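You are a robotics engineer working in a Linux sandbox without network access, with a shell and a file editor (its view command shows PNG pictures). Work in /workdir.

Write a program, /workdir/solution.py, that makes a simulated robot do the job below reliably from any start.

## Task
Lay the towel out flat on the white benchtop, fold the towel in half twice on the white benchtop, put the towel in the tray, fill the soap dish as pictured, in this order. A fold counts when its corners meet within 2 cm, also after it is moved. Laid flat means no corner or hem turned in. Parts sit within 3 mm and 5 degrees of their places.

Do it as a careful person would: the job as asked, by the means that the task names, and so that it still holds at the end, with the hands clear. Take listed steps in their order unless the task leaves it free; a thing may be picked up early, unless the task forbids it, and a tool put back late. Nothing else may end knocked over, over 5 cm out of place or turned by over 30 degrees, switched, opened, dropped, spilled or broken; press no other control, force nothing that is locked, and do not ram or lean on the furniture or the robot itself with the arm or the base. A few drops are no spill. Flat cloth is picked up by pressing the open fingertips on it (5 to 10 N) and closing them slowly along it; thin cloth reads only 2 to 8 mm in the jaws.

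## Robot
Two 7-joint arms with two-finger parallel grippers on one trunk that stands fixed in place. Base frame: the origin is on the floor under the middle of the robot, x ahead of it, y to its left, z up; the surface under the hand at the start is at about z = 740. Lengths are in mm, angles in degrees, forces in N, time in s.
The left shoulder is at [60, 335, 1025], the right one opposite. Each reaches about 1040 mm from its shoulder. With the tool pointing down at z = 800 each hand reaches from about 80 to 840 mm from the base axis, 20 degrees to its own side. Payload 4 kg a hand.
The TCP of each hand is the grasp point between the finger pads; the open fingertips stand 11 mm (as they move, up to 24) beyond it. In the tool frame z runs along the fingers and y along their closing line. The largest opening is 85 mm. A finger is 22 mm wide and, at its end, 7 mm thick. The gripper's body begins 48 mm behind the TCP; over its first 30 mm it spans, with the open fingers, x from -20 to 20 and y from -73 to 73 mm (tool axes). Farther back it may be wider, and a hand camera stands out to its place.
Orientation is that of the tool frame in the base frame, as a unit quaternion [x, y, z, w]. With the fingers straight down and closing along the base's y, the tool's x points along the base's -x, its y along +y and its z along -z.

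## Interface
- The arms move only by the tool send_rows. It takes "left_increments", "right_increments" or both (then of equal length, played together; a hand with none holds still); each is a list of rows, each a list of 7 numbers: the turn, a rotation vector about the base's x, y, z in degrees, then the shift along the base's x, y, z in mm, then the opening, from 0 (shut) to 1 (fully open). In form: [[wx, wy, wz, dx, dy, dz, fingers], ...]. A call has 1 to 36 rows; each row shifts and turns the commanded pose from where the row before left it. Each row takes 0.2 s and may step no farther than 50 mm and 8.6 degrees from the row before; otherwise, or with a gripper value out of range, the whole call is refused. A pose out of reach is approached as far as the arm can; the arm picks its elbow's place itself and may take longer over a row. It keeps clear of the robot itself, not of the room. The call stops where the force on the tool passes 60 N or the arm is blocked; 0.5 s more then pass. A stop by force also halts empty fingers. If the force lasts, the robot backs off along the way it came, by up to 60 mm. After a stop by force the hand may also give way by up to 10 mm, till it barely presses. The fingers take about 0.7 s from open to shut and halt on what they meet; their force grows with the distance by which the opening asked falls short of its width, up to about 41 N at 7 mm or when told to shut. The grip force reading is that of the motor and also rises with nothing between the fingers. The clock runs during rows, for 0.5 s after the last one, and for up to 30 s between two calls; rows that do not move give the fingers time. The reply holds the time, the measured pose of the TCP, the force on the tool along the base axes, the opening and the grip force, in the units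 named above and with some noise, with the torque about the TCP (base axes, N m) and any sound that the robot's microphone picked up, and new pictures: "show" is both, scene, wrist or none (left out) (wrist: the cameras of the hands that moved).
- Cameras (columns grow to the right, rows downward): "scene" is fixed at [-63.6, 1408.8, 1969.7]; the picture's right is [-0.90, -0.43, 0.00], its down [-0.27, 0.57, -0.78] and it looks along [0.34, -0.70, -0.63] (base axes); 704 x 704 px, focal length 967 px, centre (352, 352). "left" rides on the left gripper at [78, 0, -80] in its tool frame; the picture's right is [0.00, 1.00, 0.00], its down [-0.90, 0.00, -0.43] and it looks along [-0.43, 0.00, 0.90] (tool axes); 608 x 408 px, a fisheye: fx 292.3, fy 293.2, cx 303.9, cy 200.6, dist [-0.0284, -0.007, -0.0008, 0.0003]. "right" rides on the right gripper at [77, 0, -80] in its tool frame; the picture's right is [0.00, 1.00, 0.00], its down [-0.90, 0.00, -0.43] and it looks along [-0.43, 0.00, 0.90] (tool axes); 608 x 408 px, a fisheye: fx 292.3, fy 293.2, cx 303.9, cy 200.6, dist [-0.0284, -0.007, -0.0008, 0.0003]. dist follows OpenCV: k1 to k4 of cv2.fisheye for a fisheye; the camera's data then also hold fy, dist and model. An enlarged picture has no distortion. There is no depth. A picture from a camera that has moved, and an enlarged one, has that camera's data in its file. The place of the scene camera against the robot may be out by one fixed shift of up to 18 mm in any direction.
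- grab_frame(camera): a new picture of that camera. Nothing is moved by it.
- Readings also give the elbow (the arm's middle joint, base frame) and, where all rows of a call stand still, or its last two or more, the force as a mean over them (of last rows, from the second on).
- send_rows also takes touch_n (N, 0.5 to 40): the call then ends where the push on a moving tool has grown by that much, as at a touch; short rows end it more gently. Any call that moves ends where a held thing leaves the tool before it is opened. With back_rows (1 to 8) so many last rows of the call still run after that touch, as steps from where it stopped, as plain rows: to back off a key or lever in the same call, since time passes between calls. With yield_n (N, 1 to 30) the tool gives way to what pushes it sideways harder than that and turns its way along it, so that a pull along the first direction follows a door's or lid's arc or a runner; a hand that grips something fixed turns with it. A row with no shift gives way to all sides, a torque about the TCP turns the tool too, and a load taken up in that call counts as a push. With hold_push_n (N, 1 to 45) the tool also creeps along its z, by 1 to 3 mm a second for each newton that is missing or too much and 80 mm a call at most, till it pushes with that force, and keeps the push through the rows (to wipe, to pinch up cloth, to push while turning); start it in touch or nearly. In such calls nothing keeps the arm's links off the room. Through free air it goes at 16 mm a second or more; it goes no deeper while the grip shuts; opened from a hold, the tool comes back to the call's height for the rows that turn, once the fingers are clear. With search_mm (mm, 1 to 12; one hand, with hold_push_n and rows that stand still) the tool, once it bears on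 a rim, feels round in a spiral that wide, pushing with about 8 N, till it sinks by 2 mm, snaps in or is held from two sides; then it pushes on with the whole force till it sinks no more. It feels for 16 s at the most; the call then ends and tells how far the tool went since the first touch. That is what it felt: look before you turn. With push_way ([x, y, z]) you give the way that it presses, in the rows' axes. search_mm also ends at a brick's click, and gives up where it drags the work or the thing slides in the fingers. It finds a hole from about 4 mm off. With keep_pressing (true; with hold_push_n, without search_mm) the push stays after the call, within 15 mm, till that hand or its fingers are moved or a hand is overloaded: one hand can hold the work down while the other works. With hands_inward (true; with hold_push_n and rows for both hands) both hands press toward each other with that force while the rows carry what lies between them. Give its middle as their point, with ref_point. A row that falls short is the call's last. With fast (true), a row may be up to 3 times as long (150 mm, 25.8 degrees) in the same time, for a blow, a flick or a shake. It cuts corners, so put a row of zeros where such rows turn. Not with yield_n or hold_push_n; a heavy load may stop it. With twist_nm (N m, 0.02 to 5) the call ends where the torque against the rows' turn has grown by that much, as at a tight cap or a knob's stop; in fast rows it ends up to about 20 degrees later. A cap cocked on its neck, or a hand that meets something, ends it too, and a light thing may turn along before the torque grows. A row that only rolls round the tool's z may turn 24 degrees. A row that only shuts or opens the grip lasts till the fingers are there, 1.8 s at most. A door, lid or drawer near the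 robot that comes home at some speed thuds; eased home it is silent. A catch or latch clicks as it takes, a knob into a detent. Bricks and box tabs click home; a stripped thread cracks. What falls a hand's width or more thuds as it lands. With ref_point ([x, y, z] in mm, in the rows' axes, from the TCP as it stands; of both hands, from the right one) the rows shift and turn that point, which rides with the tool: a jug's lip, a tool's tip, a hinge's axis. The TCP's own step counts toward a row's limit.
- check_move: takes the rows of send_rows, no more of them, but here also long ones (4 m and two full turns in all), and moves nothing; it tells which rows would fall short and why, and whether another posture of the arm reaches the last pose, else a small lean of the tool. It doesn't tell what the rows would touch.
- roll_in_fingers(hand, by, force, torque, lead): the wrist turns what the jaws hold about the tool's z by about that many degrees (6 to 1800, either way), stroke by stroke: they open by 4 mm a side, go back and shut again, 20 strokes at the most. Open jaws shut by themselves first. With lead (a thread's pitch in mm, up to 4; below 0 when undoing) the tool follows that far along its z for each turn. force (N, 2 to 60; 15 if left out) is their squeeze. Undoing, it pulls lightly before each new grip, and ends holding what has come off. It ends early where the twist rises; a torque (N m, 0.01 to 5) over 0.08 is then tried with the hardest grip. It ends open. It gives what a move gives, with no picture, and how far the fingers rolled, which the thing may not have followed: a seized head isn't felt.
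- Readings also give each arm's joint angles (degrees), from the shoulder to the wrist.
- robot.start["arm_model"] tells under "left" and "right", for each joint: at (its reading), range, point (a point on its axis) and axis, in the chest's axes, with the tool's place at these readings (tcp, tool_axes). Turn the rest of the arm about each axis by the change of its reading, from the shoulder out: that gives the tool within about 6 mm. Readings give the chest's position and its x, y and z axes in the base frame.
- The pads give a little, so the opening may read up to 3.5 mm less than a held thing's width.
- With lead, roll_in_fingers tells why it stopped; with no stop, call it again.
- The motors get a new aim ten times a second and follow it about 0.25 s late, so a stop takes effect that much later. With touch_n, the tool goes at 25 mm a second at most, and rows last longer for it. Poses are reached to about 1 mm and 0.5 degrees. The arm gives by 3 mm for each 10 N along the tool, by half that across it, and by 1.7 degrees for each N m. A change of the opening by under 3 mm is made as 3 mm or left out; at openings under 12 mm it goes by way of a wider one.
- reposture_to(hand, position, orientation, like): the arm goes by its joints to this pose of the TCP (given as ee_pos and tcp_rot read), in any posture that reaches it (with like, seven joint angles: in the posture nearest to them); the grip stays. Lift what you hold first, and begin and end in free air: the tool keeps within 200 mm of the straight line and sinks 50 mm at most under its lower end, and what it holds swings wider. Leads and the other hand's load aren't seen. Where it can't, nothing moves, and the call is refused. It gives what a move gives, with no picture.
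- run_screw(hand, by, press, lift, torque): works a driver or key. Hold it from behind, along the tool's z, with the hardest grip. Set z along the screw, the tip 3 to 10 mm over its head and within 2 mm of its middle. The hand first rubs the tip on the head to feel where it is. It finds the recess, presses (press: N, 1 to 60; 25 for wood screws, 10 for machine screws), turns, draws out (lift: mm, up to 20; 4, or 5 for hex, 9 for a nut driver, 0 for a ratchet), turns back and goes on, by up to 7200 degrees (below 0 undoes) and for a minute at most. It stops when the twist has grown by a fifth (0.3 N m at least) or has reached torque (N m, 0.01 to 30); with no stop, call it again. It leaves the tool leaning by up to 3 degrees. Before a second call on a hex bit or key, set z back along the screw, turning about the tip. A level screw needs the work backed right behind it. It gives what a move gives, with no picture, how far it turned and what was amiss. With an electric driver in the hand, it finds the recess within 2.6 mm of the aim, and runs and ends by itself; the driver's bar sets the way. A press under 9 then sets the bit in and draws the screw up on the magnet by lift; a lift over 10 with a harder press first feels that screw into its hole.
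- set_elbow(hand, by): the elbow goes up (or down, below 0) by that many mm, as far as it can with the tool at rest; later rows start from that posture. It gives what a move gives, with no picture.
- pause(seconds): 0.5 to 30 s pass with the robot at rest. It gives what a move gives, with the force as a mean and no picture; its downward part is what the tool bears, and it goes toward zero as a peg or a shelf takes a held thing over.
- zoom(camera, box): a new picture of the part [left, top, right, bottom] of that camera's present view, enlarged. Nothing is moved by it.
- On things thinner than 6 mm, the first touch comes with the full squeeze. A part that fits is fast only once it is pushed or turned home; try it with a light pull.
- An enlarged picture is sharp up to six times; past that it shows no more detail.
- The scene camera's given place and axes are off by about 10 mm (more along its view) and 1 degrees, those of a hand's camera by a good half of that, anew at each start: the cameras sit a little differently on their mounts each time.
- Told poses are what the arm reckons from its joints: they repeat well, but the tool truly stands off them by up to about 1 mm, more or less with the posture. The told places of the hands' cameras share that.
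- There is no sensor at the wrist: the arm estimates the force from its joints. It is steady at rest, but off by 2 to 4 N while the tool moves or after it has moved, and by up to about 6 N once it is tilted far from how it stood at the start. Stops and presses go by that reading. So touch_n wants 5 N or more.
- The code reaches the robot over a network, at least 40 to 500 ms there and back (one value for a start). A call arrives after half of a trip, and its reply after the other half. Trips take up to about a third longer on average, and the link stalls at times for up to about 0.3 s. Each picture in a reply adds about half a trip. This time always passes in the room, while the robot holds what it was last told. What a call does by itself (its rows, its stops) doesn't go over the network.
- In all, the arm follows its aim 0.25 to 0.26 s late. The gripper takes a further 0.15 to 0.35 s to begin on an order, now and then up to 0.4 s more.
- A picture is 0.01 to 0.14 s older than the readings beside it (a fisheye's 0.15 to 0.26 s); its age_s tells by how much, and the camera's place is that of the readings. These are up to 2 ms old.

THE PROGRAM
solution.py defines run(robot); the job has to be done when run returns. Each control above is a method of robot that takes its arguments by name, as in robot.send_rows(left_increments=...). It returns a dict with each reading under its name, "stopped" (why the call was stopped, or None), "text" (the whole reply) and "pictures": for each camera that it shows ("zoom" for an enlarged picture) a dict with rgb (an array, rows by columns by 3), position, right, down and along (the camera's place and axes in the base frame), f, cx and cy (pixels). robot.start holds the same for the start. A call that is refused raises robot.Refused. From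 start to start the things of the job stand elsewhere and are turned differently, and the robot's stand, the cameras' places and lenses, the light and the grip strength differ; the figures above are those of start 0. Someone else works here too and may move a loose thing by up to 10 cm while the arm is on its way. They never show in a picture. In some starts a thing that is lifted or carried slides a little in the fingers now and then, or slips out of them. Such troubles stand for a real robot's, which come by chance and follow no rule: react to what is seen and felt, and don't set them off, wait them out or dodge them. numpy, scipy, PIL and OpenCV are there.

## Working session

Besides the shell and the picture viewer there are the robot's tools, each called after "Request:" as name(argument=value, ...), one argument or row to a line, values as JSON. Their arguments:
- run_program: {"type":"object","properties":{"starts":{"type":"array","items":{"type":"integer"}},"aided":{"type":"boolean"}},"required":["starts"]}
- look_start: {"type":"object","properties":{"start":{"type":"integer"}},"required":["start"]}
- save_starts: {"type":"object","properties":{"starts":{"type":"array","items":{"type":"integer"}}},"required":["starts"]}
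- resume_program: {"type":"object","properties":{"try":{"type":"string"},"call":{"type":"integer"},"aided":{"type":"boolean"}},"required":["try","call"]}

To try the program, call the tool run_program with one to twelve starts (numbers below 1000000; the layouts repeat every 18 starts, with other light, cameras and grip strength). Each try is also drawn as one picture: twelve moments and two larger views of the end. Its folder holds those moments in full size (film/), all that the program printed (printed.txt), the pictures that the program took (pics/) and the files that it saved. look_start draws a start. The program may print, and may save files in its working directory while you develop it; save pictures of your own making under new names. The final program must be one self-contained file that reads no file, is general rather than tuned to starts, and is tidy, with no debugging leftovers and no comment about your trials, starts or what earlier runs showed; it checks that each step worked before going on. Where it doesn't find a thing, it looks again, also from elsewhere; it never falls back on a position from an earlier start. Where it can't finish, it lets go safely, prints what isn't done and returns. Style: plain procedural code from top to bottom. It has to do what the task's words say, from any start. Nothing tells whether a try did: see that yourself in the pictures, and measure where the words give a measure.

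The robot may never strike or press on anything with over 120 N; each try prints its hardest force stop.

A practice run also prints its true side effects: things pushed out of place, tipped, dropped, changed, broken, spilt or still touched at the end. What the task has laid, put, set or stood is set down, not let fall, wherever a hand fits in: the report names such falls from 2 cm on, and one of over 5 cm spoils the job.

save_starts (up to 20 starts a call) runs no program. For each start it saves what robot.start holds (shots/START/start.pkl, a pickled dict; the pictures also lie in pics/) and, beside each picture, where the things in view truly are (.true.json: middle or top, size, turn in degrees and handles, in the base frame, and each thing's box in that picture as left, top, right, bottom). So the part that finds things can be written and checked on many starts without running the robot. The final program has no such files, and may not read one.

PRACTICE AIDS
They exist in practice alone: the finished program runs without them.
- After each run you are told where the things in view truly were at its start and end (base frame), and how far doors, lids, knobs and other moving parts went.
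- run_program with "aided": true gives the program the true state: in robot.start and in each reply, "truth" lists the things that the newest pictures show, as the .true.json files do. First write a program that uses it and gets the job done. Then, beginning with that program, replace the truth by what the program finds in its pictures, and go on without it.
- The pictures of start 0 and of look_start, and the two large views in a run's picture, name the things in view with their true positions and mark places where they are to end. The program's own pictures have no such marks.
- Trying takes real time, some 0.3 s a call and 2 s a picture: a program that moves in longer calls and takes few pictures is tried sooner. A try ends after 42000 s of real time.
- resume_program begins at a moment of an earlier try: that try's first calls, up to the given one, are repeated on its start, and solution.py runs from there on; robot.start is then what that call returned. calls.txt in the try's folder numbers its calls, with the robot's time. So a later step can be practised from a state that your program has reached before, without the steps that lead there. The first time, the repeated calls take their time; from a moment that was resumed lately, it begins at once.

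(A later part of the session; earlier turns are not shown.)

Request:
run_program(
  starts=[60,61,62,63,64,65,66,67,68,69,70,71],
)

```text
start 60: the program ran to its end; ended at 681 s after 312 calls; force stops 0; side effects: none; picture: runs/059_start60/film.png
truly, at the start (base frame, mm): towel middle [628.0, 61.0, 761.0], its own corners [[719.0, 104.0, 743.0], [655.0, -36.0, 743.0], [632.0, -87.0, 785.0], [596.0, 184.0, 743.0]], 32% lying open; white benchtop top [750.0, 10.0, 740.0], turned -90.0 degrees; wash tray top [618.0, 335.0, 746.0], turned -121.0 degrees; soap dish middle [649.0, -324.0, 765.0], turned 170.0 degrees; drain grid middle [617.0, -443.0, 746.0], turned 100.0 degrees; loofah pad middle [568.0, -223.0, 745.0], turned 173.0 degrees; round soap middle [499.0, -304.0, 748.0], turned 53.0 degrees; dish lid middle [769.0, -369.0, 754.0], turned 18.0 degrees; tray middle [618.0, 335.0, 754.0], turned -121.0 degrees
truly, at the end (base frame, mm): towel middle [620.0, 339.0, 758.0], its own corners [[732.0, 353.0, 773.0], [735.0, 350.0, 749.0], [740.0, 340.0, 754.0], [741.0, 343.0, 760.0]], 26% lying open; white benchtop top [750.0, 10.0, 740.0], turned -90.0 degrees; wash tray top [618.0, 335.0, 746.0], turned -121.0 degrees; soap dish middle [659.0, -310.0, 765.0], turned 170.0 degrees; drain grid middle [659.0, -310.0, 751.0], turned 101.0 degrees; loofah pad middle [659.0, -310.0, 762.0], turned 170.0 degrees; round soap middle [659.0, -309.0, 775.0], turned 50.0 degrees; dish lid middle [660.0, -311.0, 799.0], turned 19.0 degrees; turmeric carton middle [500.0, -665.0, 749.0], turned -82.0 degrees; gift box left front ear middle [490.0, -795.0, 741.0], turned to -0.0 degrees (shut 90.0, open 0.0); peel carton middle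 [600.0, -660.0, 749.0], turned -100.0 degrees
truly, parts that move: gift box left front ear turns from 90 (shut) to 0 (open) degrees: -0 at the start, -0 to -0 on the way, -0 at the end; gift box left side turns from 90 (shut) to 0 (open) degrees: -0 at the start, -0 to -0 on the way, -0 at the end; gift box left back ear turns from 90 (shut) to 0 (open) degrees: 0 at the start, 0 to 0 on the way, 0 at the end; gift box inner wall turns from 90 (shut) to 0 (open) degrees: 0 at the start, 0 to 0 on the way, 0 at the end; gift box wall top turns from 90 (shut) to 0 (open) degrees: -0 at the start, -0 to -0 on the way, -0 at the end; gift box left lid wing turns from 90 (shut) to 0 (open) degrees: 0 at the start, 0 to 0 on the way, 0 at the end; gift box front wall turns from 90 (shut) to 0 (open) degrees: -0 at the start, -0 to -0 on the way, -0 at the end

start 61: the program ran to its end; ended at 884 s after 455 calls; force stops 0; side effects: none; picture: runs/059_start61/film.png
truly, at the start (base frame, mm): towel middle [538.0, 117.0, 762.0], its own corners [[626.0, 158.0, 743.0], [564.0, 17.0, 743.0], [577.0, 29.0, 763.0], [507.0, 236.0, 743.0]], 28% lying open; white benchtop top [750.0, 60.0, 740.0], turned -90.0 degrees; wash tray top [700.0, 394.0, 746.0], turned -80.0 degrees; soap dish middle [433.0, -331.0, 765.0], turned -60.0 degrees; drain grid middle [525.0, -172.0, 746.0], turned 33.0 degrees; loofah pad middle [432.0, -90.0, 745.0], turned -179.0 degrees; round soap middle [586.0, -292.0, 748.0], turned -96.0 degrees; dish lid middle [808.0, -345.0, 754.0], turned 30.0 degrees
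truly, at the end (base frame, mm): towel middle [699.0, 398.0, 759.0], its own corners [[770.0, 485.0, 754.0], [784.0, 485.0, 756.0], [774.0, 488.0, 764.0], [767.0, 488.0, 749.0]], 26% lying open; white benchtop top [750.0, 60.0, 740.0], turned -90.0 degrees; wash tray top [700.0, 394.0, 746.0], turned -80.0 degrees; soap dish middle [432.0, -328.0, 765.0], turned -59.0 degrees; drain grid middle [433.0, -327.0, 751.0], turned 33.0 degrees; loofah pad middle [432.0, -327.0, 762.0], turned -177.0 degrees; round soap middle [432.0, -327.0, 775.0], turned -100.0 degrees; dish lid middle [433.0, -328.0, 799.0], turned 33.0 degrees; turmeric carton middle [500.0, -615.0, 749.0], turned -82.0 degrees; gift box left front ear middle [490.0, -745.0, 741.0], turned to -0.0 degrees (shut 90.0, open 0.0); peel carton middle [600.0, -610.0, 749.0], turned -100.0 degrees
truly, parts that move: gift box left front ear turns from 90 (shut) to 0 (open) degrees: -0 at the start, -0 to -0 on the way, -0 at the end; gift box left side turns from 90 (shut) to 0 (open) degrees: -0 at the start, -0 to -0 on the way, -0 at the end; gift box left back ear turns from 90 (shut) to 0 (open) degrees: 0 at the start, 0 to 0 on the way, 0 at the end; gift box left lid wing turns from 90 (shut) to 0 (open) degrees: 0 at the start, 0 to 0 on the way, 0 at the end; gift box back wall turns from 90 (shut) to 0 (open) degrees: -0 at the start, -0 to -0 on the way, -0 at the end; gift box inner wall turns from 90 (shut) to 0 (open) degrees: 0 at the start, 0 to 0 on the way, 0 at the end; gift box front wall turns from 90 (shut) to 0 (open) degrees: -0 at the start, -0 to -0 on the way, -0 at the end; gift box wall top turns from 90 (shut) to 0 (open) degrees: -0 at the start, -0 to -0 on the way, -0 at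 the end

start 62: the program ran to its end; ended at 1477 s after 646 calls; force stops 0; side effects: none; picture: runs/059_start62/film.png
truly, at the start (base frame, mm): towel middle [627.0, 94.0, 761.0], its own corners [[710.0, 154.0, 743.0], [662.0, 17.0, 743.0], [656.0, -52.0, 781.0], [583.0, 203.0, 743.0]], 32% lying open; white benchtop top [750.0, 60.0, 740.0], turned -90.0 degrees; wash tray top [628.0, 330.0, 746.0], turned -97.0 degrees; soap dish middle [550.0, -206.0, 765.0], turned -164.0 degrees; drain grid middle [468.0, -414.0, 746.0], turned 75.0 degrees; loofah pad middle [721.0, -208.0, 745.0], turned 13.0 degrees; round soap middle [518.0, -315.0, 748.0], turned 60.0 degrees; dish lid middle [656.0, -348.0, 754.0], turned -44.0 degrees; peel carton middle [600.0, -610.0, 749.0], turned -100.0 degrees; turmeric carton middle [500.0, -615.0, 749.0], turned -82.0 degrees; tray middle [628.0, 330.0, 754.0], turned -97.0 degrees; soap leaflet middle [890.0, -127.0, 873.0], turned -90.0 degrees; rosewater carton middle [690.0, -615.0, 749.0], turned -86.0 degrees
truly, at the end (base frame, mm): towel middle [628.0, 335.0, 758.0], its own corners [[733.0, 385.0, 754.0], [736.0, 390.0, 758.0], [727.0, 393.0, 767.0], [725.0, 391.0, 749.0]], 26% lying open; white benchtop top [750.0, 60.0, 740.0], turned -90.0 degrees; wash tray top [628.0, 330.0, 746.0], turned -97.0 degrees; soap dish middle [550.0, -206.0, 765.0], turned -164.0 degrees; drain grid middle [549.0, -206.0, 751.0], turned 74.0 degrees; loofah pad middle [551.0, -205.0, 762.0], turned 10.0 degrees; round soap middle [548.0, -205.0, 775.0], turned 75.0 degrees; dish lid middle [550.0, -206.0, 799.0], turned -44.0 degrees; turmeric carton middle [500.0, -615.0, 749.0], turned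 -82.0 degrees; gift box left front ear middle [490.0, -745.0, 741.0], turned to -0.0 degrees (shut 90.0, open 0.0); peel carton middle [600.0, -610.0, 749.0], turned -100.0 degrees
truly, parts that move: gift box left front ear turns from 90 (shut) to 0 (open) degrees: -0 at the start, -0 to -0 on the way, -0 at the end; gift box left side turns from 90 (shut) to 0 (open) degrees: -0 at the start, -0 to -0 on the way, -0 at the end; gift box left back ear turns from 90 (shut) to 0 (open) degrees: 0 at the start, 0 to 0 on the way, 0 at the end; gift box left lid wing turns from 90 (shut) to 0 (open) degrees: 0 at the start, 0 to 0 on the way, 0 at the end; gift box front wall turns from 90 (shut) to 0 (open) degrees: -0 at the start, -0 to -0 on the way, -0 at the end; gift box wall top turns from 90 (shut) to 0 (open) degrees: -0 at the start, -0 to -0 on the way, -0 at the end; gift box inner wall turns from 90 (shut) to 0 (open) degrees: 0 at the start, 0 to 0 on the way, 0 at the end

start 63: the program ran to its end; ended at 3537 s after 1424 calls; force stops 0; side effects: none; picture: runs/059_start63/film.png
truly, at the start (base frame, mm): towel middle [532.0, 142.0, 761.0], its own corners [[627.0, 171.0, 743.0], [537.0, 48.0, 743.0], [541.0, 39.0, 777.0], [523.0, 261.0, 743.0]], 28% lying open; white benchtop top [750.0, 110.0, 740.0], turned -90.0 degrees; wash tray top [634.0, 455.0, 746.0], turned -117.0 degrees; soap dish middle [430.0, -136.0, 765.0], turned 78.0 degrees; drain grid middle [479.0, -2.0, 746.0], turned 132.0 degrees; loofah pad middle [734.0, -177.0, 745.0], turned -62.0 degrees; round soap middle [481.0, -236.0, 748.0], turned 29.0 degrees; dish lid middle [599.0, -231.0, 754.0], turned 110.0 degrees; tray middle [634.0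, 455.0, 754.0], turned -117.0 degrees
truly, at the end (base frame, mm): towel middle [628.0, 450.0, 758.0], its own corners [[735.0, 480.0, 773.0], [741.0, 472.0, 749.0], [745.0, 473.0, 755.0], [745.0, 475.0, 761.0]], 26% lying open; white benchtop top [750.0, 110.0, 740.0], turned -90.0 degrees; wash tray top [627.0, 446.0, 746.0], turned -115.0 degrees; soap dish middle [432.0, -135.0, 765.0], turned 78.0 degrees; drain grid middle [432.0, -136.0, 751.0], turned 130.0 degrees; loofah pad middle [434.0, -133.0, 762.0], turned -18.0 degrees; round soap middle [431.0, -135.0, 775.0], turned 32.0 degrees; dish lid middle [433.0, -135.0, 799.0], turned 109.0 degrees; turmeric carton middle [500.0, -565.0, 749.0], turned -82.0 degrees; gift box left front ear middle [490.0, -694.0, 741.0], turned to -0.0 degrees (shut 90.0, open 0.0); gift box inner wall middle [438.0, -800.0, 741.0], turned to 0.0 degrees (shut 90.0, open 0.0); gift box wall top middle [465.0, -800.0, 741.0], turned to -0.0 degrees (shut 90.0, open 0.0); peel carton middle [600.0, -560.0, 749.0], turned -100.0 degrees; gift box front wall middle [492.0, -800.0, 741.0], turned to -0.0 degrees (shut 90.0, open 0.0)
truly, parts that move: gift box left front ear turns from 90 (shut) to 0 (open) degrees: -0 at the start, -0 to -0 on the way, -0 at the end; gift box left side turns from 90 (shut) to 0 (open) degrees: -0 at the start, -0 to -0 on the way, -0 at the end; gift box left back ear turns from 90 (shut) to 0 (open) degrees: 0 at the start, 0 to 0 on the way, 0 at the end; gift box front wall turns from 90 (shut) to 0 (open) degrees: -0 at the start, -0 to -0 on the way, -0 at the end; gift box left lid wing turns from 90 (shut) to 0 (open) degrees: 0 at the start, 0 to 0 on the way, 0 at the end; gift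 box inner wall turns from 90 (shut) to 0 (open) degrees: 0 at the start, 0 to 0 on the way, 0 at the end; gift box wall top turns from 90 (shut) to 0 (open) degrees: -0 at the start, -0 to -0 on the way, -0 at the end; gift box back wall turns from 90 (shut) to 0 (open) degrees: -0 at the start, -0 to -0 on the way, -0 at the end

start 64: the program ran to its end; ended at 569 s after 304 calls; force stops 0; side effects: none; picture: runs/059_start64/film.png
truly, at the start (base frame, mm): towel middle [585.0, 63.0, 761.0], its own corners [[670.0, 107.0, 743.0], [614.0, -34.0, 743.0], [626.0, -21.0, 761.0], [547.0, 180.0, 743.0]], 28% lying open; white benchtop top [700.0, 60.0, 740.0], turned -90.0 degrees; wash tray top [538.0, 322.0, 746.0], turned -91.0 degrees; soap dish middle [629.0, -161.0, 765.0], turned -116.0 degrees; drain grid middle [469.0, -232.0, 746.0], turned 113.0 degrees; loofah pad middle [572.0, -299.0, 745.0], turned 134.0 degrees; round soap middle [486.0, -338.0, 748.0], turned -64.0 degrees; dish lid middle [412.0, -87.0, 754.0], turned -180.0 degrees; tray middle [538.0, 322.0, 754.0], turned -91.0 degrees
truly, at the end (base frame, mm): towel middle [534.0, 330.0, 759.0], its own corners [[639.0, 384.0, 760.0], [638.0, 389.0, 755.0], [635.0, 388.0, 749.0], [632.0, 386.0, 774.0]], 25% lying open; white benchtop top [700.0, 60.0, 740.0], turned -90.0 degrees; wash tray top [538.0, 322.0, 746.0], turned -91.0 degrees; soap dish middle [629.0, -161.0, 765.0], turned -122.0 degrees; drain grid middle [630.0, -160.0, 751.0], turned 113.0 degrees; loofah pad middle [630.0, -160.0, 762.0], turned 134.0 degrees; round soap middle [630.0, -160.0, 775.0], turned -61.0 degrees; dish lid middle [630.0, -161.0, 799.0], turned -176.0 degrees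; turmeric carton middle [450.0, -615.0, 749.0], turned -82.0 degrees; gift box left front ear middle [440.0, -745.0, 741.0], turned to -0.0 degrees (shut 90.0, open 0.0); peel carton middle [550.0, -610.0, 749.0], turned -100.0 degrees; gift box left side middle [540.0, -744.0, 741.0], turned to -0.0 degrees (shut 90.0, open 0.0); gift box inner wall middle [387.0, -850.0, 741.0], turned to 0.0 degrees (shut 90.0, open 0.0); gift box wall top middle [414.0, -850.0, 741.0], turned to -0.0 degrees (shut 90.0, open 0.0)
truly, parts that move: gift box left front ear turns from 90 (shut) to 0 (open) degrees: -0 at the start, -0 to -0 on the way, -0 at the end; gift box left side turns from 90 (shut) to 0 (open) degrees: -0 at the start, -0 to -0 on the way, -0 at the end; gift box left back ear turns from 90 (shut) to 0 (open) degrees: 0 at the start, 0 to 0 on the way, 0 at the end; gift box left lid wing turns from 90 (shut) to 0 (open) degrees: 0 at the start, 0 to 0 on the way, 0 at the end; gift box front wall turns from 90 (shut) to 0 (open) degrees: -0 at the start, -0 to -0 on the way, -0 at the end; gift box inner wall turns from 90 (shut) to 0 (open) degrees: 0 at the start, 0 to 0 on the way, 0 at the end; gift box wall top turns from 90 (shut) to 0 (open) degrees: -0 at the start, -0 to -0 on the way, -0 at the end

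start 65: the program ran to its end; ended at 503 s after 284 calls; force stops 0; side effects: none; picture: runs/059_start65/film.png
truly, at the start (base frame, mm): towel middle [555.0, 72.0, 761.0], its own corners [[643.0, 117.0, 743.0], [581.0, -25.0, 743.0], [592.0, -16.0, 764.0], [519.0, 190.0, 743.0]], 28% lying open; white benchtop top [700.0, 60.0, 740.0], turned -90.0 degrees; wash tray top [580.0, 362.0, 746.0], turned -74.0 degrees; soap dish middle [647.0, -149.0, 765.0], turned -49.0 degrees; drain grid middle [446.0, -382.0, 746.0], turned 83.0 degrees; loofah pad middle [646.0, -265.0, 745.0], turned -111.0 degrees; round soap middle [506.0, -307.0, 748.0], turned 96.0 degrees; dish lid middle [531.0, -204.0, 754.0], turned -37.0 degrees
truly, at the end (base frame, mm): towel middle [577.0, 367.0, 759.0], its own corners [[649.0, 456.0, 767.0], [646.0, 461.0, 749.0], [650.0, 457.0, 754.0], [654.0, 455.0, 759.0]], 26% lying open; white benchtop top [700.0, 60.0, 740.0], turned -90.0 degrees; wash tray top [580.0, 362.0, 746.0], turned -74.0 degrees; soap dish middle [645.0, -148.0, 765.0], turned -49.0 degrees; drain grid middle [645.0, -148.0, 751.0], turned 83.0 degrees; loofah pad middle [645.0, -148.0, 762.0], turned -109.0 degrees; round soap middle [646.0, -149.0, 775.0], turned 94.0 degrees; dish lid middle [645.0, -149.0, 799.0], turned -37.0 degrees; turmeric carton middle [450.0, -615.0, 749.0], turned -82.0 degrees; gift box left front ear middle [440.0, -745.0, 741.0], turned to -0.0 degrees (shut 90.0, open 0.0); peel carton middle [550.0, -610.0, 749.0], turned -100.0 degrees; gift box left side middle [540.0, -744.0, 741.0], turned to -0.0 degrees (shut 90.0, open 0.0); gift box inner wall middle [387.0, -850.0, 741.0], turned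 to 0.0 degrees (shut 90.0, open 0.0); gift box wall top middle [414.0, -850.0, 741.0], turned to -0.0 degrees (shut 90.0, open 0.0)
truly, parts that move: gift box left front ear turns from 90 (shut) to 0 (open) degrees: -0 at the start, -0 to -0 on the way, -0 at the end; gift box left side turns from 90 (shut) to 0 (open) degrees: -0 at the start, -0 to -0 on the way, -0 at the end; gift box left back ear turns from 90 (shut) to 0 (open) degrees: 0 at the start, 0 to 0 on the way, 0 at the end; gift box left lid wing turns from 90 (shut) to 0 (open) degrees: 0 at the start, 0 to 0 on the way, 0 at the end; gift box inner wall turns from 90 (shut) to 0 (open) degrees: 0 at the start, 0 to 0 on the way, 0 at the end; gift box wall top turns from 90 (shut) to 0 (open) degrees: -0 at the start, -0 to -0 on the way, -0 at the end

start 66: the program ran to its end; ended at 1085 s after 507 calls; force stops 0; side effects: none; picture: runs/059_start66/film.png
truly, at the start (base frame, mm): towel middle [452.0, -37.0, 761.0], its own corners [[543.0, 3.0, 743.0], [472.0, -133.0, 743.0], [492.0, -115.0, 763.0], [430.0, 74.0, 743.0]], 27% lying open; white benchtop top [700.0, -40.0, 740.0], turned -90.0 degrees; wash tray top [616.0, 239.0, 746.0], turned -107.0 degrees; soap dish middle [565.0, -353.0, 765.0], turned -92.0 degrees; drain grid middle [417.0, -298.0, 746.0], turned 141.0 degrees; loofah pad middle [659.0, -331.0, 745.0], turned 152.0 degrees; round soap middle [528.0, -477.0, 748.0], turned -158.0 degrees; dish lid middle [723.0, -461.0, 754.0], turned 82.0 degrees; turmeric carton middle [450.0, -715.0, 749.0], turned -82.0 degrees; tray middle [616.0, 239.0, 754.0], turned -107.0 degrees; peel carton middle [550.0, -710.0, 749.0], turned -100.0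 degrees
truly, at the end (base frame, mm): towel middle [617.0, 245.0, 758.0], its own corners [[735.0, 276.0, 758.0], [731.0, 280.0, 752.0], [720.0, 277.0, 749.0], [723.0, 274.0, 779.0]], 26% lying open; white benchtop top [700.0, -40.0, 740.0], turned -90.0 degrees; wash tray top [616.0, 239.0, 746.0], turned -107.0 degrees; soap dish middle [564.0, -353.0, 765.0], turned -92.0 degrees; drain grid middle [564.0, -353.0, 751.0], turned 140.0 degrees; loofah pad middle [565.0, -353.0, 762.0], turned 148.0 degrees; round soap middle [565.0, -351.0, 775.0], turned -157.0 degrees; dish lid middle [564.0, -352.0, 799.0], turned 82.0 degrees; turmeric carton middle [450.0, -715.0, 749.0], turned -82.0 degrees; peel carton middle [550.0, -710.0, 749.0], turned -100.0 degrees
truly, parts that move: gift box left front ear turns from 90 (shut) to 0 (open) degrees: -0 at the start, -0 to -0 on the way, -0 at the end; gift box left side turns from 90 (shut) to 0 (open) degrees: -0 at the start, -0 to -0 on the way, -0 at the end; gift box left back ear turns from 90 (shut) to 0 (open) degrees: 0 at the start, 0 to 0 on the way, 0 at the end; gift box front wall turns from 90 (shut) to 0 (open) degrees: -0 at the start, -0 to -0 on the way, -0 at the end; gift box wall top turns from 90 (shut) to 0 (open) degrees: -0 at the start, -0 to -0 on the way, -0 at the end; gift box left lid wing turns from 90 (shut) to 0 (open) degrees: 0 at the start, 0 to 0 on the way, 0 at the end; gift box back wall turns from 90 (shut) to 0 (open) degrees: -0 at the start, -0 to -0 on the way, -0 at the end; gift box inner wall turns from 90 (shut) to 0 (open) degrees: 0 at the start, 0 to 0 on the way, 0 at the end

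start 67: the program ran to its end; ended at 659 s after 377 calls; force stops 0; side effects: none; picture: runs/059_start67/film.png
truly, at the start (base frame, mm): towel middle [513.0, -47.0, 761.0], its own corners [[615.0, -44.0, 743.0], [506.0, -147.0, 743.0], [466.0, -180.0, 783.0], [536.0, 63.0, 744.0]], 30% lying open; white benchtop top [700.0, -40.0, 740.0], turned -90.0 degrees; wash tray top [541.0, 256.0, 746.0], turned -120.0 degrees; soap dish middle [438.0, -444.0, 765.0], turned -171.0 degrees; drain grid middle [431.0, -280.0, 746.0], turned 147.0 degrees; loofah pad middle [658.0, -409.0, 745.0], turned -170.0 degrees; round soap middle [576.0, -505.0, 748.0], turned -55.0 degrees; dish lid middle [569.0, -374.0, 754.0], turned -171.0 degrees; turmeric carton middle [450.0, -715.0, 749.0], turned -82.0 degrees; peel carton middle [550.0, -710.0, 749.0], turned -100.0 degrees; tray middle [541.0, 256.0, 754.0], turned -120.0 degrees; rosewater carton middle [640.0, -715.0, 749.0], turned -86.0 degrees; soap leaflet middle [866.0, -168.0, 873.0], turned -100.0 degrees
truly, at the end (base frame, mm): towel middle [544.0, 265.0, 758.0], its own corners [[657.0, 266.0, 749.0], [657.0, 271.0, 773.0], [665.0, 267.0, 760.0], [664.0, 263.0, 754.0]], 26% lying open; white benchtop top [700.0, -40.0, 740.0], turned -90.0 degrees; wash tray top [541.0, 256.0, 746.0], turned -120.0 degrees; soap dish middle [441.0, -413.0, 765.0], turned -173.0 degrees; drain grid middle [440.0, -414.0, 751.0], turned 148.0 degrees; loofah pad middle [443.0, -415.0, 762.0], turned -174.0 degrees; round soap middle [442.0, -414.0, 775.0], turned -57.0 degrees; dish lid middle [442.0, -413.0, 799.0], turned -169.0 degrees; turmeric carton middle [450.0, -715.0, 749.0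], turned -82.0 degrees; peel carton middle [550.0, -710.0, 749.0], turned -100.0 degrees
truly, parts that move: gift box left front ear turns from 90 (shut) to 0 (open) degrees: -0 at the start, -0 to -0 on the way, -0 at the end; gift box left side turns from 90 (shut) to 0 (open) degrees: -0 at the start, -0 to -0 on the way, -0 at the end; gift box left back ear turns from 90 (shut) to 0 (open) degrees: 0 at the start, 0 to 0 on the way, 0 at the end; gift box front wall turns from 90 (shut) to 0 (open) degrees: -0 at the start, -0 to -0 on the way, -0 at the end; gift box wall top turns from 90 (shut) to 0 (open) degrees: -0 at the start, -0 to -0 on the way, -0 at the end; gift box left lid wing turns from 90 (shut) to 0 (open) degrees: 0 at the start, 0 to 0 on the way, 0 at the end; gift box inner wall turns from 90 (shut) to 0 (open) degrees: 0 at the start, 0 to 0 on the way, 0 at the end

start 68: the program ran to its end; ended at 2485 s after 1072 calls; force stops 0; side effects: none; picture: runs/059_start68/film.png
truly, at the start (base frame, mm): towel middle [500.0, -15.0, 762.0], its own corners [[598.0, 1.0, 743.0], [500.0, -114.0, 743.0], [484.0, -141.0, 785.0], [499.0, 111.0, 743.0]], 30% lying open; white benchtop top [650.0, -90.0, 740.0], turned -90.0 degrees; wash tray top [566.0, 275.0, 746.0], turned -86.0 degrees; soap dish middle [521.0, -298.0, 765.0], turned 177.0 degrees; drain grid middle [405.0, -337.0, 746.0], turned -99.0 degrees; loofah pad middle [637.0, -530.0, 745.0], turned 81.0 degrees; round soap middle [374.0, -544.0, 748.0], turned 109.0 degrees; dish lid middle [542.0, -459.0, 754.0], turned 166.0 degrees; turmeric carton middle [400.0, -765.0, 749.0], turned -82.0 degrees; peel carton middle [500.0, -760.0, 749.0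], turned -100.0 degrees; tray middle [566.0, 275.0, 754.0], turned -86.0 degrees
truly, at the end (base frame, mm): towel middle [577.0, 281.0, 758.0], its own corners [[675.0, 349.0, 755.0], [666.0, 356.0, 760.0], [660.0, 351.0, 769.0], [671.0, 356.0, 750.0]], 26% lying open; white benchtop top [650.0, -90.0, 740.0], turned -90.0 degrees; wash tray top [565.0, 276.0, 746.0], turned -86.0 degrees; soap dish middle [516.0, -300.0, 765.0], turned -175.0 degrees; drain grid middle [515.0, -301.0, 751.0], turned -97.0 degrees; loofah pad middle [515.0, -299.0, 762.0], turned 40.0 degrees; round soap middle [515.0, -300.0, 775.0], turned 108.0 degrees; dish lid middle [516.0, -300.0, 799.0], turned 166.0 degrees; turmeric carton middle [400.0, -765.0, 749.0], turned -82.0 degrees; cooler shelf middle [545.0, 705.0, 756.0], turned -90.0 degrees; peel carton middle [500.0, -760.0, 749.0], turned -100.0 degrees; shelf rest middle [545.0, 705.0, 746.0], turned -90.0 degrees; funnel middle [500.0, 785.0, 755.0], turned -90.0 degrees
truly, parts that move: gift box left front ear turns from 90 (shut) to 0 (open) degrees: -0 at the start, -0 to -0 on the way, -0 at the end; gift box left side turns from 90 (shut) to 0 (open) degrees: -0 at the start, -0 to -0 on the way, -0 at the end; gift box left back ear turns from 90 (shut) to 0 (open) degrees: 0 at the start, 0 to 0 on the way, 0 at the end

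start 69: the program ran to its end; ended at 491 s after 285 calls; force stops 0; side effects: none; picture: runs/059_start69/film.png
truly, at the start (base frame, mm): towel middle [554.0, 134.0, 761.0], its own corners [[653.0, 124.0, 743.0], [526.0, 45.0, 743.0], [516.0, 17.0, 783.0], [592.0, 250.0, 744.0]], 29% lying open; white benchtop top [700.0, 110.0, 740.0], turned -90.0 degrees; wash tray top [516.0, 447.0, 746.0], turned -73.0 degrees; soap dish middle [429.0, -36.0, 765.0], turned -179.0 degrees; drain grid middle [559.0, -90.0, 746.0], turned -152.0 degrees; loofah pad middle [473.0, -346.0, 745.0], turned 175.0 degrees; round soap middle [388.0, -227.0, 748.0], turned 175.0 degrees; dish lid middle [573.0, -288.0, 754.0], turned 75.0 degrees; tray middle [516.0, 447.0, 754.0], turned -73.0 degrees; soap leaflet middle [887.0, -129.0, 873.0], turned -74.0 degrees
truly, at the end (base frame, mm): towel middle [516.0, 452.0, 759.0], its own corners [[586.0, 543.0, 771.0], [585.0, 545.0, 749.0], [590.0, 541.0, 755.0], [593.0, 542.0, 760.0]], 26% lying open; white benchtop top [700.0, 110.0, 740.0], turned -90.0 degrees; wash tray top [516.0, 448.0, 746.0], turned -73.0 degrees; soap dish middle [431.0, -35.0, 765.0], turned -179.0 degrees; drain grid middle [430.0, -35.0, 751.0], turned -152.0 degrees; loofah pad middle [431.0, -34.0, 762.0], turned 171.0 degrees; round soap middle [431.0, -35.0, 775.0], turned 174.0 degrees; dish lid middle [431.0, -36.0, 799.0], turned 75.0 degrees; turmeric carton middle [450.0, -565.0, 749.0], turned -82.0 degrees; gift box left front ear middle [440.0, -695.0, 741.0], turned to -0.0 degrees (shut 90.0, open 0.0); peel carton middle [550.0, -560.0, 749.0], turned -100.0 degrees; tray middle [516.0, 448.0, 754.0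], turned -73.0 degrees; gift box inner wall middle [387.0, -800.0, 741.0], turned to 0.0 degrees (shut 90.0, open 0.0); gift box wall top middle [414.0, -800.0, 741.0], turned to -0.0 degrees (shut 90.0, open 0.0); gift box left side middle [540.0, -694.0, 741.0], turned to -0.0 degrees (shut 90.0, open 0.0); gift box front wall middle [442.0, -800.0, 741.0], turned to -0.0 degrees (shut 90.0, open 0.0)
truly, parts that move: gift box left front ear turns from 90 (shut) to 0 (open) degrees: -0 at the start, -0 to -0 on the way, -0 at the end; gift box left side turns from 90 (shut) to 0 (open) degrees: -0 at the start, -0 to -0 on the way, -0 at the end; gift box left back ear turns from 90 (shut) to 0 (open) degrees: 0 at the start, 0 to 0 on the way, 0 at the end; gift box inner wall turns from 90 (shut) to 0 (open) degrees: 0 at the start, 0 to 0 on the way, 0 at the end; gift box left lid wing turns from 90 (shut) to 0 (open) degrees: 0 at the start, 0 to 0 on the way, 0 at the end; gift box wall top turns from 90 (shut) to 0 (open) degrees: -0 at the start, -0 to -0 on the way, -0 at the end; gift box front wall turns from 90 (shut) to 0 (open) degrees: -0 at the start, -0 to -0 on the way, -0 at the end

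start 70: the program ran to its end; ended at 574 s after 309 calls; force stops 0; side effects: none; picture: runs/059_start70/film.png
truly, at the start (base frame, mm): towel middle [355.0, 68.0, 762.0], its own corners [[437.0, 123.0, 743.0], [402.0, -24.0, 743.0], [411.0, -4.0, 760.0], [305.0, 181.0, 743.0]], 28% lying open; white benchtop top [600.0, 60.0, 740.0], turned -90.0 degrees; wash tray top [441.0, 365.0, 746.0], turned -66.0 degrees; soap dish middle [412.0, -161.0, 765.0], turned 91.0 degrees; drain grid middle [294.0, -119.0, 746.0], turned -5.0 degrees; loofah pad middle [546.0, -254.0, 745.0], turned -119.0 degrees; round soap middle [285.0, -390.0, 748.0], turned 116.0 degrees; dish lid middle [418.0, -336.0, 754.0], turned 129.0 degrees; soap leaflet middle [762.0, -140.0, 873.0], turned -75.0 degrees; tray middle [441.0, 365.0, 754.0], turned -66.0 degrees
truly, at the end (base frame, mm): towel middle [441.0, 369.0, 758.0], its own corners [[497.0, 470.0, 767.0], [492.0, 469.0, 749.0], [493.0, 471.0, 754.0], [498.0, 477.0, 760.0]], 26% lying open; white benchtop top [600.0, 60.0, 740.0], turned -90.0 degrees; wash tray top [441.0, 365.0, 746.0], turned -66.0 degrees; soap dish middle [414.0, -158.0, 765.0], turned 91.0 degrees; drain grid middle [415.0, -158.0, 751.0], turned -3.0 degrees; loofah pad middle [417.0, -159.0, 762.0], turned -124.0 degrees; round soap middle [415.0, -158.0, 775.0], turned 117.0 degrees; dish lid middle [415.0, -158.0, 799.0], turned 129.0 degrees; turmeric carton middle [350.0, -615.0, 749.0], turned -82.0 degrees; peel carton middle [450.0, -610.0, 749.0], turned -100.0 degrees; gift box left front ear middle [340.0, -745.0, 741.0], turned to -0.0 degrees (shut 90.0, open 0.0); gift box left side middle [440.0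, -744.0, 741.0], turned to -0.0 degrees (shut 90.0, open 0.0); rosewater carton middle [540.0, -615.0, 749.0], turned -86.0 degrees; tray middle [441.0, 365.0, 754.0], turned -66.0 degrees; gift box left back ear middle [538.0, -745.0, 741.0], turned to 0.0 degrees (shut 90.0, open 0.0); gift box front wall middle [342.0, -850.0, 741.0], turned to -0.0 degrees (shut 90.0, open 0.0)
truly, parts that move: gift box left front ear turns from 90 (shut) to 0 (open) degrees: -0 at the start, -0 to -0 on the way, -0 at the end; gift box left side turns from 90 (shut) to 0 (open) degrees: -0 at the start, -0 to -0 on the way, -0 at the end; gift box inner wall turns from 90 (shut) to 0 (open) degrees: 0 at the start, 0 to 0 on the way, 0 at the end; gift box wall top turns from 90 (shut) to 0 (open) degrees: -0 at the start, -0 to -0 on the way, -0 at the end; gift box left back ear turns from 90 (shut) to 0 (open) degrees: 0 at the start, 0 to 0 on the way, 0 at the end; gift box front wall turns from 90 (shut) to 0 (open) degrees: -0 at the start, -0 to -0 on the way, -0 at the end; gift box left lid wing turns from 90 (shut) to 0 (open) degrees: 0 at the start, 0 to 0 on the way, 0 at the end

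start 71: the program ran to its end; ended at 913 s after 410 calls; force stops 0; side effects: none; picture: runs/059_start71/film.png
truly, at the start (base frame, mm): towel middle [511.0, -21.0, 762.0], its own corners [[604.0, -3.0, 743.0], [508.0, -119.0, 743.0], [527.0, -109.0, 768.0], [504.0, 101.0, 743.0]], 27% lying open; white benchtop top [700.0, -40.0, 740.0], turned -90.0 degrees; wash tray top [556.0, 227.0, 746.0], turned -98.0 degrees; soap dish middle [552.0, -419.0, 765.0], turned 120.0 degrees; drain grid middle [394.0, -473.0, 746.0], turned 96.0 degrees; loofah pad middle [511.0, -222.0, 745.0], turned 170.0 degrees; round soap middle [435.0, -361.0, 748.0], turned 43.0 degrees; dish lid middle [703.0, -454.0, 754.0], turned 166.0 degrees; tray middle [556.0, 227.0, 754.0], turned -98.0 degrees; turmeric carton middle [450.0, -715.0, 749.0], turned -82.0 degrees
truly, at the end (base frame, mm): towel middle [554.0, 231.0, 758.0], its own corners [[662.0, 281.0, 754.0], [661.0, 288.0, 760.0], [650.0, 291.0, 771.0], [653.0, 289.0, 749.0]], 26% lying open; white benchtop top [700.0, -40.0, 740.0], turned -90.0 degrees; wash tray top [556.0, 227.0, 746.0], turned -98.0 degrees; soap dish middle [559.0, -405.0, 765.0], turned 120.0 degrees; drain grid middle [559.0, -404.0, 751.0], turned 95.0 degrees; loofah pad middle [559.0, -405.0, 762.0], turned 170.0 degrees; round soap middle [559.0, -405.0, 775.0], turned 43.0 degrees; dish lid middle [560.0, -406.0, 799.0], turned 166.0 degrees; turmeric carton middle [450.0, -715.0, 749.0], turned -82.0 degrees; peel carton middle [550.0, -710.0, 749.0], turned -100.0 degrees
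truly, parts that move: gift box left front ear turns from 90 (shut) to 0 (open) degrees: -0 at the start, -0 to -0 on the way, -0 at the end; gift box left side turns from 90 (shut) to 0 (open) degrees: -0 at the start, -0 to -0 on the way, -0 at the end; gift box left back ear turns from 90 (shut) to 0 (open) degrees: 0 at the start, 0 to 0 on the way, 0 at the end; gift box left lid wing turns from 90 (shut) to 0 (open) degrees: 0 at the start, 0 to 0 on the way, 0 at the end
```

```bash
cd /workdir; cat > dev/end059.py <<'EOF'
import numpy as np
D={60:([[732,353,773],[735,350,749],[740,340,754],[741,343,760]],(649,-324),(659,-310),[(659,-310),(659,-310),(659,-309),(660,-311)]),
61:([[770,485,754],[784,485,756],[774,488,764],[767,488,749]],(433,-331),(432,-328),[(433,-327),(432,-327),(432,-327),(433,-328)]),
62:([[733,385,754],[736,390,758],[727,393,767],[725,391,749]],(550,-206),(550,-206),[(549,-206),(551,-205),(548,-205),(550,-206)]),
63:([[735,480,773],[741,472,749],[745,473,755],[745,475,761]],(430,-136),(432,-135),[(432,-136),(434,-133),(431,-135),(433,-135)]),
64:([[639,384,760],[638,389,755],[635,388,749],[632,386,774]],(629,-161),(629,-161),[(630,-160),(630,-160),(630,-160),(630,-161)]),
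65:([[649,456,767],[646,461,749],[650,457,754],[654,455,759]],(647,-149),(645,-148),[(645,-148),(645,-148),(646,-149),(645,-149)]),
66:([[735,276,758],[731,280,752],[720,277,749],[723,274,779]],(565,-353),(564,-353),[(564,-353),(565,-353),(565,-351),(564,-352)]),
67:([[657,266,749],[657,271,773],[665,267,760],[664,263,754]],(438,-444),(441,-413),[(440,-414),(443,-415),(442,-414),(442,-413)]),
68:([[675,349,755],[666,356,760],[660,351,769],[671,356,750]],(521,-298),(516,-300),[(515,-301),(515,-299),(515,-300),(516,-300)]),
69:([[586,543,771],[585,545,749],[590,541,755],[593,542,760]],(429,-36),(431,-35),[(430,-35),(431,-34),(431,-35),(431,-36)]),
70:([[497,470,767],[492,469,749],[493,471,754],[498,477,760]],(412,-161),(414,-158),[(415,-158),(417,-159),(415,-158),(415,-158)]),
71:([[662,281,754],[661,288,760],[650,291,771],[653,289,749]],(552,-419),(559,-405),[(559,-404),(559,-405),(559,-405),(560,-406)])}
for s,(C,d0,d1,P) in D.items():
    C=np.array(C,float)
    print(s,'xy spread %.1f'%max(np.linalg.norm((a-b)[:2]) for a in C for b in C),'3d %.1f'%max(np.linalg.norm(a-b) for a in C for b in C),'dish moved %.0f'%np.linalg.norm(np.subtract(d0,d1)),'parts off',np.linalg.norm(np.array(P)-d1,axis=1).round(1))
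EOF
python3 dev/end059.py; cat runs/059*/printed.txt; cat dev/replay.py; timeout 550 python3 dev/replay.py 059 63 68 62 2>&1 | cut -c1-220
```

```text
60 xy spread 15.3 3d 24.4 dish moved 17 parts off [0.  0.  1.  1.4]
61 xy spread 17.3 3d 18.6 dish moved 3 parts off [1.4 1.  1.  1. ]
62 xy spread 11.0 3d 18.2 dish moved 0 parts off [1.  1.4 2.2 0. ]
63 xy spread 12.2 3d 26.0 dish moved 2 parts off [1.  2.8 1.  1. ]
64 xy spread 7.3 3d 25.3 dish moved 0 parts off [1.4 1.4 1.4 1. ]
65 xy spread 10.0 3d 18.9 dish moved 2 parts off [0.  0.  1.4 1. ]
66 xy spread 15.0 3d 30.3 dish moved 1 parts off [0.  1.  2.2 1. ]
67 xy spread 10.6 3d 24.5 dish moved 31 parts off [1.4 2.8 1.4 1. ]
68 xy spread 15.1 3d 22.5 dish moved 5 parts off [1.4 1.4 1.  0. ]
69 xy spread 8.5 3d 22.1 dish moved 2 parts off [1. 1. 0. 1.]
70 xy spread 10.0 3d 18.7 dish moved 4 parts off [1.  3.2 1.  1. ]
71 xy spread 15.6 3d 23.1 dish moved 16 parts off [1.  0.  0.  1.4]
# offline story of clean runs from their pictures: python dev/replay.py RUN [starts]
import sys,glob,json,os,cv2,numpy as np,importlib.util as U
from scipy.spatial.transform import Rotation
sp=U.spec_from_file_location('s',os.environ.get('SOL','solution.py')); m=U.module_from_spec(sp); sp.loader.exec_module(m)
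np.set_printoptions(suppress=True,precision=0,linewidth=200)
def pic(f,hand):
    j=json.load(open(f[:-4]+'.json')); j['rgb']=cv2.imread(f)[...,::-1]; j['position']=np.array(j['position']); j['hand']=hand; j['tool']=Rotation.identity(); return j
num=lambda f:int(os.path.basename(f).split('_')[0])
def views(d):
    S=m.S; S.clear(); S.update(mount={h:np.zeros(6) for h in m.HANDS},white={h:np.zeros(2) for h in m.HANDS})
    T={int(l.split()[0]):float(l.split()[1]) for l in open(d+'/calls.txt')}
    fs=sorted(glob.glob(d+'/pics/*_right.png')+glob.glob(d+'/pics/*_left.png'),key=num); fs=[f for f in fs if num(f)>0]
    m.learn_white(pic(fs[0],'right'),(450,-400),(750,400)); S['white']['left']=None
    for f in fs:
        hand='left' if 'left' in f else 'right'; z=d+'/pics/%03d_zoom.png'%(num(f)+1)
        if not os.path.exists(z): continue
        w,n=pic(f,hand),pic(z,hand); h=w['position'][2]
        if abs(w['along'][0]+.215)>.12 or abs(w['right'][1]+1)>.01 or abs(h-1169)>25 or n['f']>600: continue
        place=w['position'][:2]+(-60,0)
        if hand=='left':
            S['white']['left']=np.zeros(2); m.learn_white(w,place+(-60,-330),place+(100,-220))
        low,high=place-(330,440),place+(330,520)
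        whole,near=(m.plan_view(p,low,high,4,1.0) for p in (w,n)); view=np.where(np.isnan(near),whole,near)
        o=m.biggest_outline(m.cloth_mask(cv2.GaussianBlur(view,(0,0),1.0)),low,1.0)
        if o is None or cv2.contourArea(o)<8000: continue
        e=np.hypot(*m.slopes(view,1.2))
        yield num(f),T.get(num(f),0),hand,place,view,dict(m.fit_rectangle(o),outline=o,corners=m.find_corners(o,e[...,2],low),edges=e.max(-1),light=np.nan_to_num(view[...,2]),low=low)
def meet(t,way):
    c,u,v=m.corner_toward(t,way); E=m.layer_ends(t,c,u,v); return max(m.length(a-b) for a in E for b in E),np.ptp(E@v),E
def rgb(view):
    G=np.nan_to_num(view); return (np.exp(np.stack([G[...,2]-G[...,1],G[...,2],G[...,2]+G[...,0]],-1))-10).clip(0,255).astype(np.uint8)
if __name__=='__main__':
  for d in sorted(glob.glob('runs/%s_start*'%sys.argv[1])):
    if sys.argv[2:] and d.split('start')[1] not in sys.argv[2:]: continue
    out=[]
    for n,t0,hand,place,view,t in views(d):
        s=t['size']; fill=cv2.contourArea(t['outline'])/np.prod(s); tag='%d:'%n
        if m.is_flat(t): tag='\n   '+tag+'FLAT'
        elif s[1]>370 and s[0]<190 and fill>.8:
            tag+='strip%s(%dx%d h%d'%('' if m.is_strip(t) else 'X',*s,m.hem_depth(t))
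            off=place-t['middle']
            if abs(off[1])>120: tag+=' end%+d %.0f/%.0f'%(np.sign(off[1]),*meet(t,np.array([1,np.sign(off[1])]))[:2])
            tag+=')'
        elif s[1]<240 and s[0]>130 and fill>.8 and n>100:
            tag+=('TRAY' if hand=='left' else 'stack')+('' if m.is_stack(t) else 'X')+'(%dx%d h%d'%(*s,m.hem_depth(t))
            off=place-t['middle']
            if hand=='left' or (80<m.length(off)<170 and off[0]>0 and off[1]<0): tag+=' m%.1f'%meet(t,np.array([1,1.]) if hand=='left' and 0 else (off+(20,0) if hand=='left' else np.array([1,-1.])))[0]
            tag+=')'
        else: tag+='%d%%'%(cv2.contourArea(t['outline'])/1200)
        out.append(tag)
    print(d[5:],' '.join(out),flush=True)
059_start62 91:32% 105:42% 120:28% 127:30% 143:31% 155:31% 169:41% 183:33% 196:28% 203:34% 214:50% 228:56% 242:99% 256:strip(162x416 h10) 266:strip(158x414 h15) 269:strip(157x415 h18 end+1 20/1) 272:strip(158x414 h16) 28
   384:FLAT 398:stripX(161x422 h11) 407:stripX(157x422 h13) 410:stripX(157x421 h12 end+1 17/11) 413:stripX(157x422 h14) 424:43% 437:40% 453:42% 463:47% 476:43% 488:57% 505:100% 519:strip(165x415 h8) 528:strip(159x415 h10
059_start63 105:28% 118:43% 132:47% 151:86% 
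   167:FLAT 182:strip(161x401 h30) 194:41% 207:53% 
   225:FLAT 239:strip(160x408 h7) 249:strip(155x407 h10) 252:strip(154x407 h13 end+1 14/6) 255:strip(154x412 h5 end-1 4/3) 271:stack(159x207 h3) 274:stack(158x204 h9 m9.0) 281:stack(157x203 h11 m9.4) 284:stack(158x203 h1
   459:FLAT 474:90% 
   488:FLAT 
   503:FLAT 516:strip(151x410 h16) 526:strip(155x411 h17) 529:strip(154x410 h18 end+1 15/3) 532:strip(155x414 h18 end-1 2/2) 546:stack(158x217 h6) 549:stack(158x217 h15 m25.6) 560:27% 573:50% 585:55% 602:87% 
   616:FLAT 629:strip(152x406 h15) 639:strip(156x406 h18) 642:strip(156x408 h18 end+1 11/5) 645:strip(156x406 h17 end-1 5/5) 659:stack(162x213 h6) 662:stack(160x215 h13 m9.0) 670:stack(159x213 h13 m10.0) 673:stack(160x21
   778:FLAT 791:strip(154x414 h7) 800:strip(154x415 h11) 803:strip(154x414 h10 end+1 17/11) 806:strip(154x414 h11) 817:47% 829:51% 
   842:FLAT 856:strip(161x406 h10) 865:strip(155x407 h11) 868:stripX(155x409 h54 end+1 14/3) 871:strip(155x406 h8 end-1 7/5) 885:stack(156x207 h11) 888:stack(157x205 h18 m13.8) 896:stack(157x206 h18 m15.3) 899:stack(157x
   1013:FLAT 1026:strip(152x412 h9) 1036:strip(151x411 h12) 1039:strip(151x412 h12 end+1 9/2) 1042:strip(151x414 h11 end-1 4/2) 1056:stack(159x214 h8) 1059:stack(159x214 h15 m24.8) 1071:24% 1084:49% 1096:53% 1109:87% 111
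   1148:FLAT 1161:strip(158x406 h8) 1170:strip(153x404 h10) 1173:strip(153x404 h11 end+1 12/6) 1176:strip(152x403 h11 end-1 4/4) 1190:stack(160x211 h11) 1193:stack(159x210 h17 m16.7) 1201:stack(158x210 h19 m20.7) 1204:st
   1328:FLAT 1341:strip(152x409 h14) 1350:strip(156x409 h17) 1353:stripX(155x410 h58 end+1 16/8) 1356:strip(155x412 h17 end-1 3/1) 1370:stack(158x213 h10) 1373:stack(158x209 h16 m12.5) 1380:stack(157x209 h17 m12.1) 1383:
059_start68 65:28% 79:40% 95:43% 
   115:FLAT 131:strip(162x405 h10) 141:strip(155x404 h10) 144:strip(153x401 h14 end+1 16/4) 148:strip(154x405 h11 end-1 8/6) 164:stack(156x203 h14) 167:stack(156x203 h21 m12.9) 175:stack(155x202 h18 m13.0) 178:stack(155x
   370:FLAT 384:strip(154x406 h18) 393:strip(153x406 h19) 396:strip(153x404 h20 end+1 19/10) 400:strip(154x406 h18) 410:39% 423:47% 436:46% 448:55% 
   462:FLAT 476:strip(167x411 h13) 485:strip(163x410 h12) 488:strip(161x410 h17 end+1 32/23) 491:strip(163x409 h12) 502:42% 514:36% 527:52% 543:92% 
   558:FLAT 574:strip(155x410 h7) 583:strip(153x408 h8) 586:strip(152x405 h11 end+1 18/12) 589:strip(153x410 h9) 599:48% 612:53% 
   631:FLAT 644:strip(163x408 h14) 653:strip(161x406 h11) 656:strip(160x405 h16 end+1 32/24) 659:strip(161x405 h11) 670:32% 682:47% 695:32% 707:52% 723:87% 734:62% 746:55% 763:93% 783:31% 794:42% 806:48% 819:92% 
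   834:FLAT 849:strip(156x406 h19) 858:strip(153x406 h20) 861:strip(153x401 h20 end+1 19/9) 864:strip(153x407 h19) 874:strip(154x401 h23 end-1 1/0) 887:stripX(182x426 h69 end-1 4/4) 899:43% 911:51% 
   928:FLAT 941:strip(160x406 h9) 950:strip(153x405 h10) 953:strip(151x401 h13 end+1 17/3) 956:strip(151x408 h7 end-1 4/4) 971:stack(155x201 h8) 974:stack(154x201 h12 m9.4) 981:stack(153x201 h14 m11.3) 984:stack(154x201 
```

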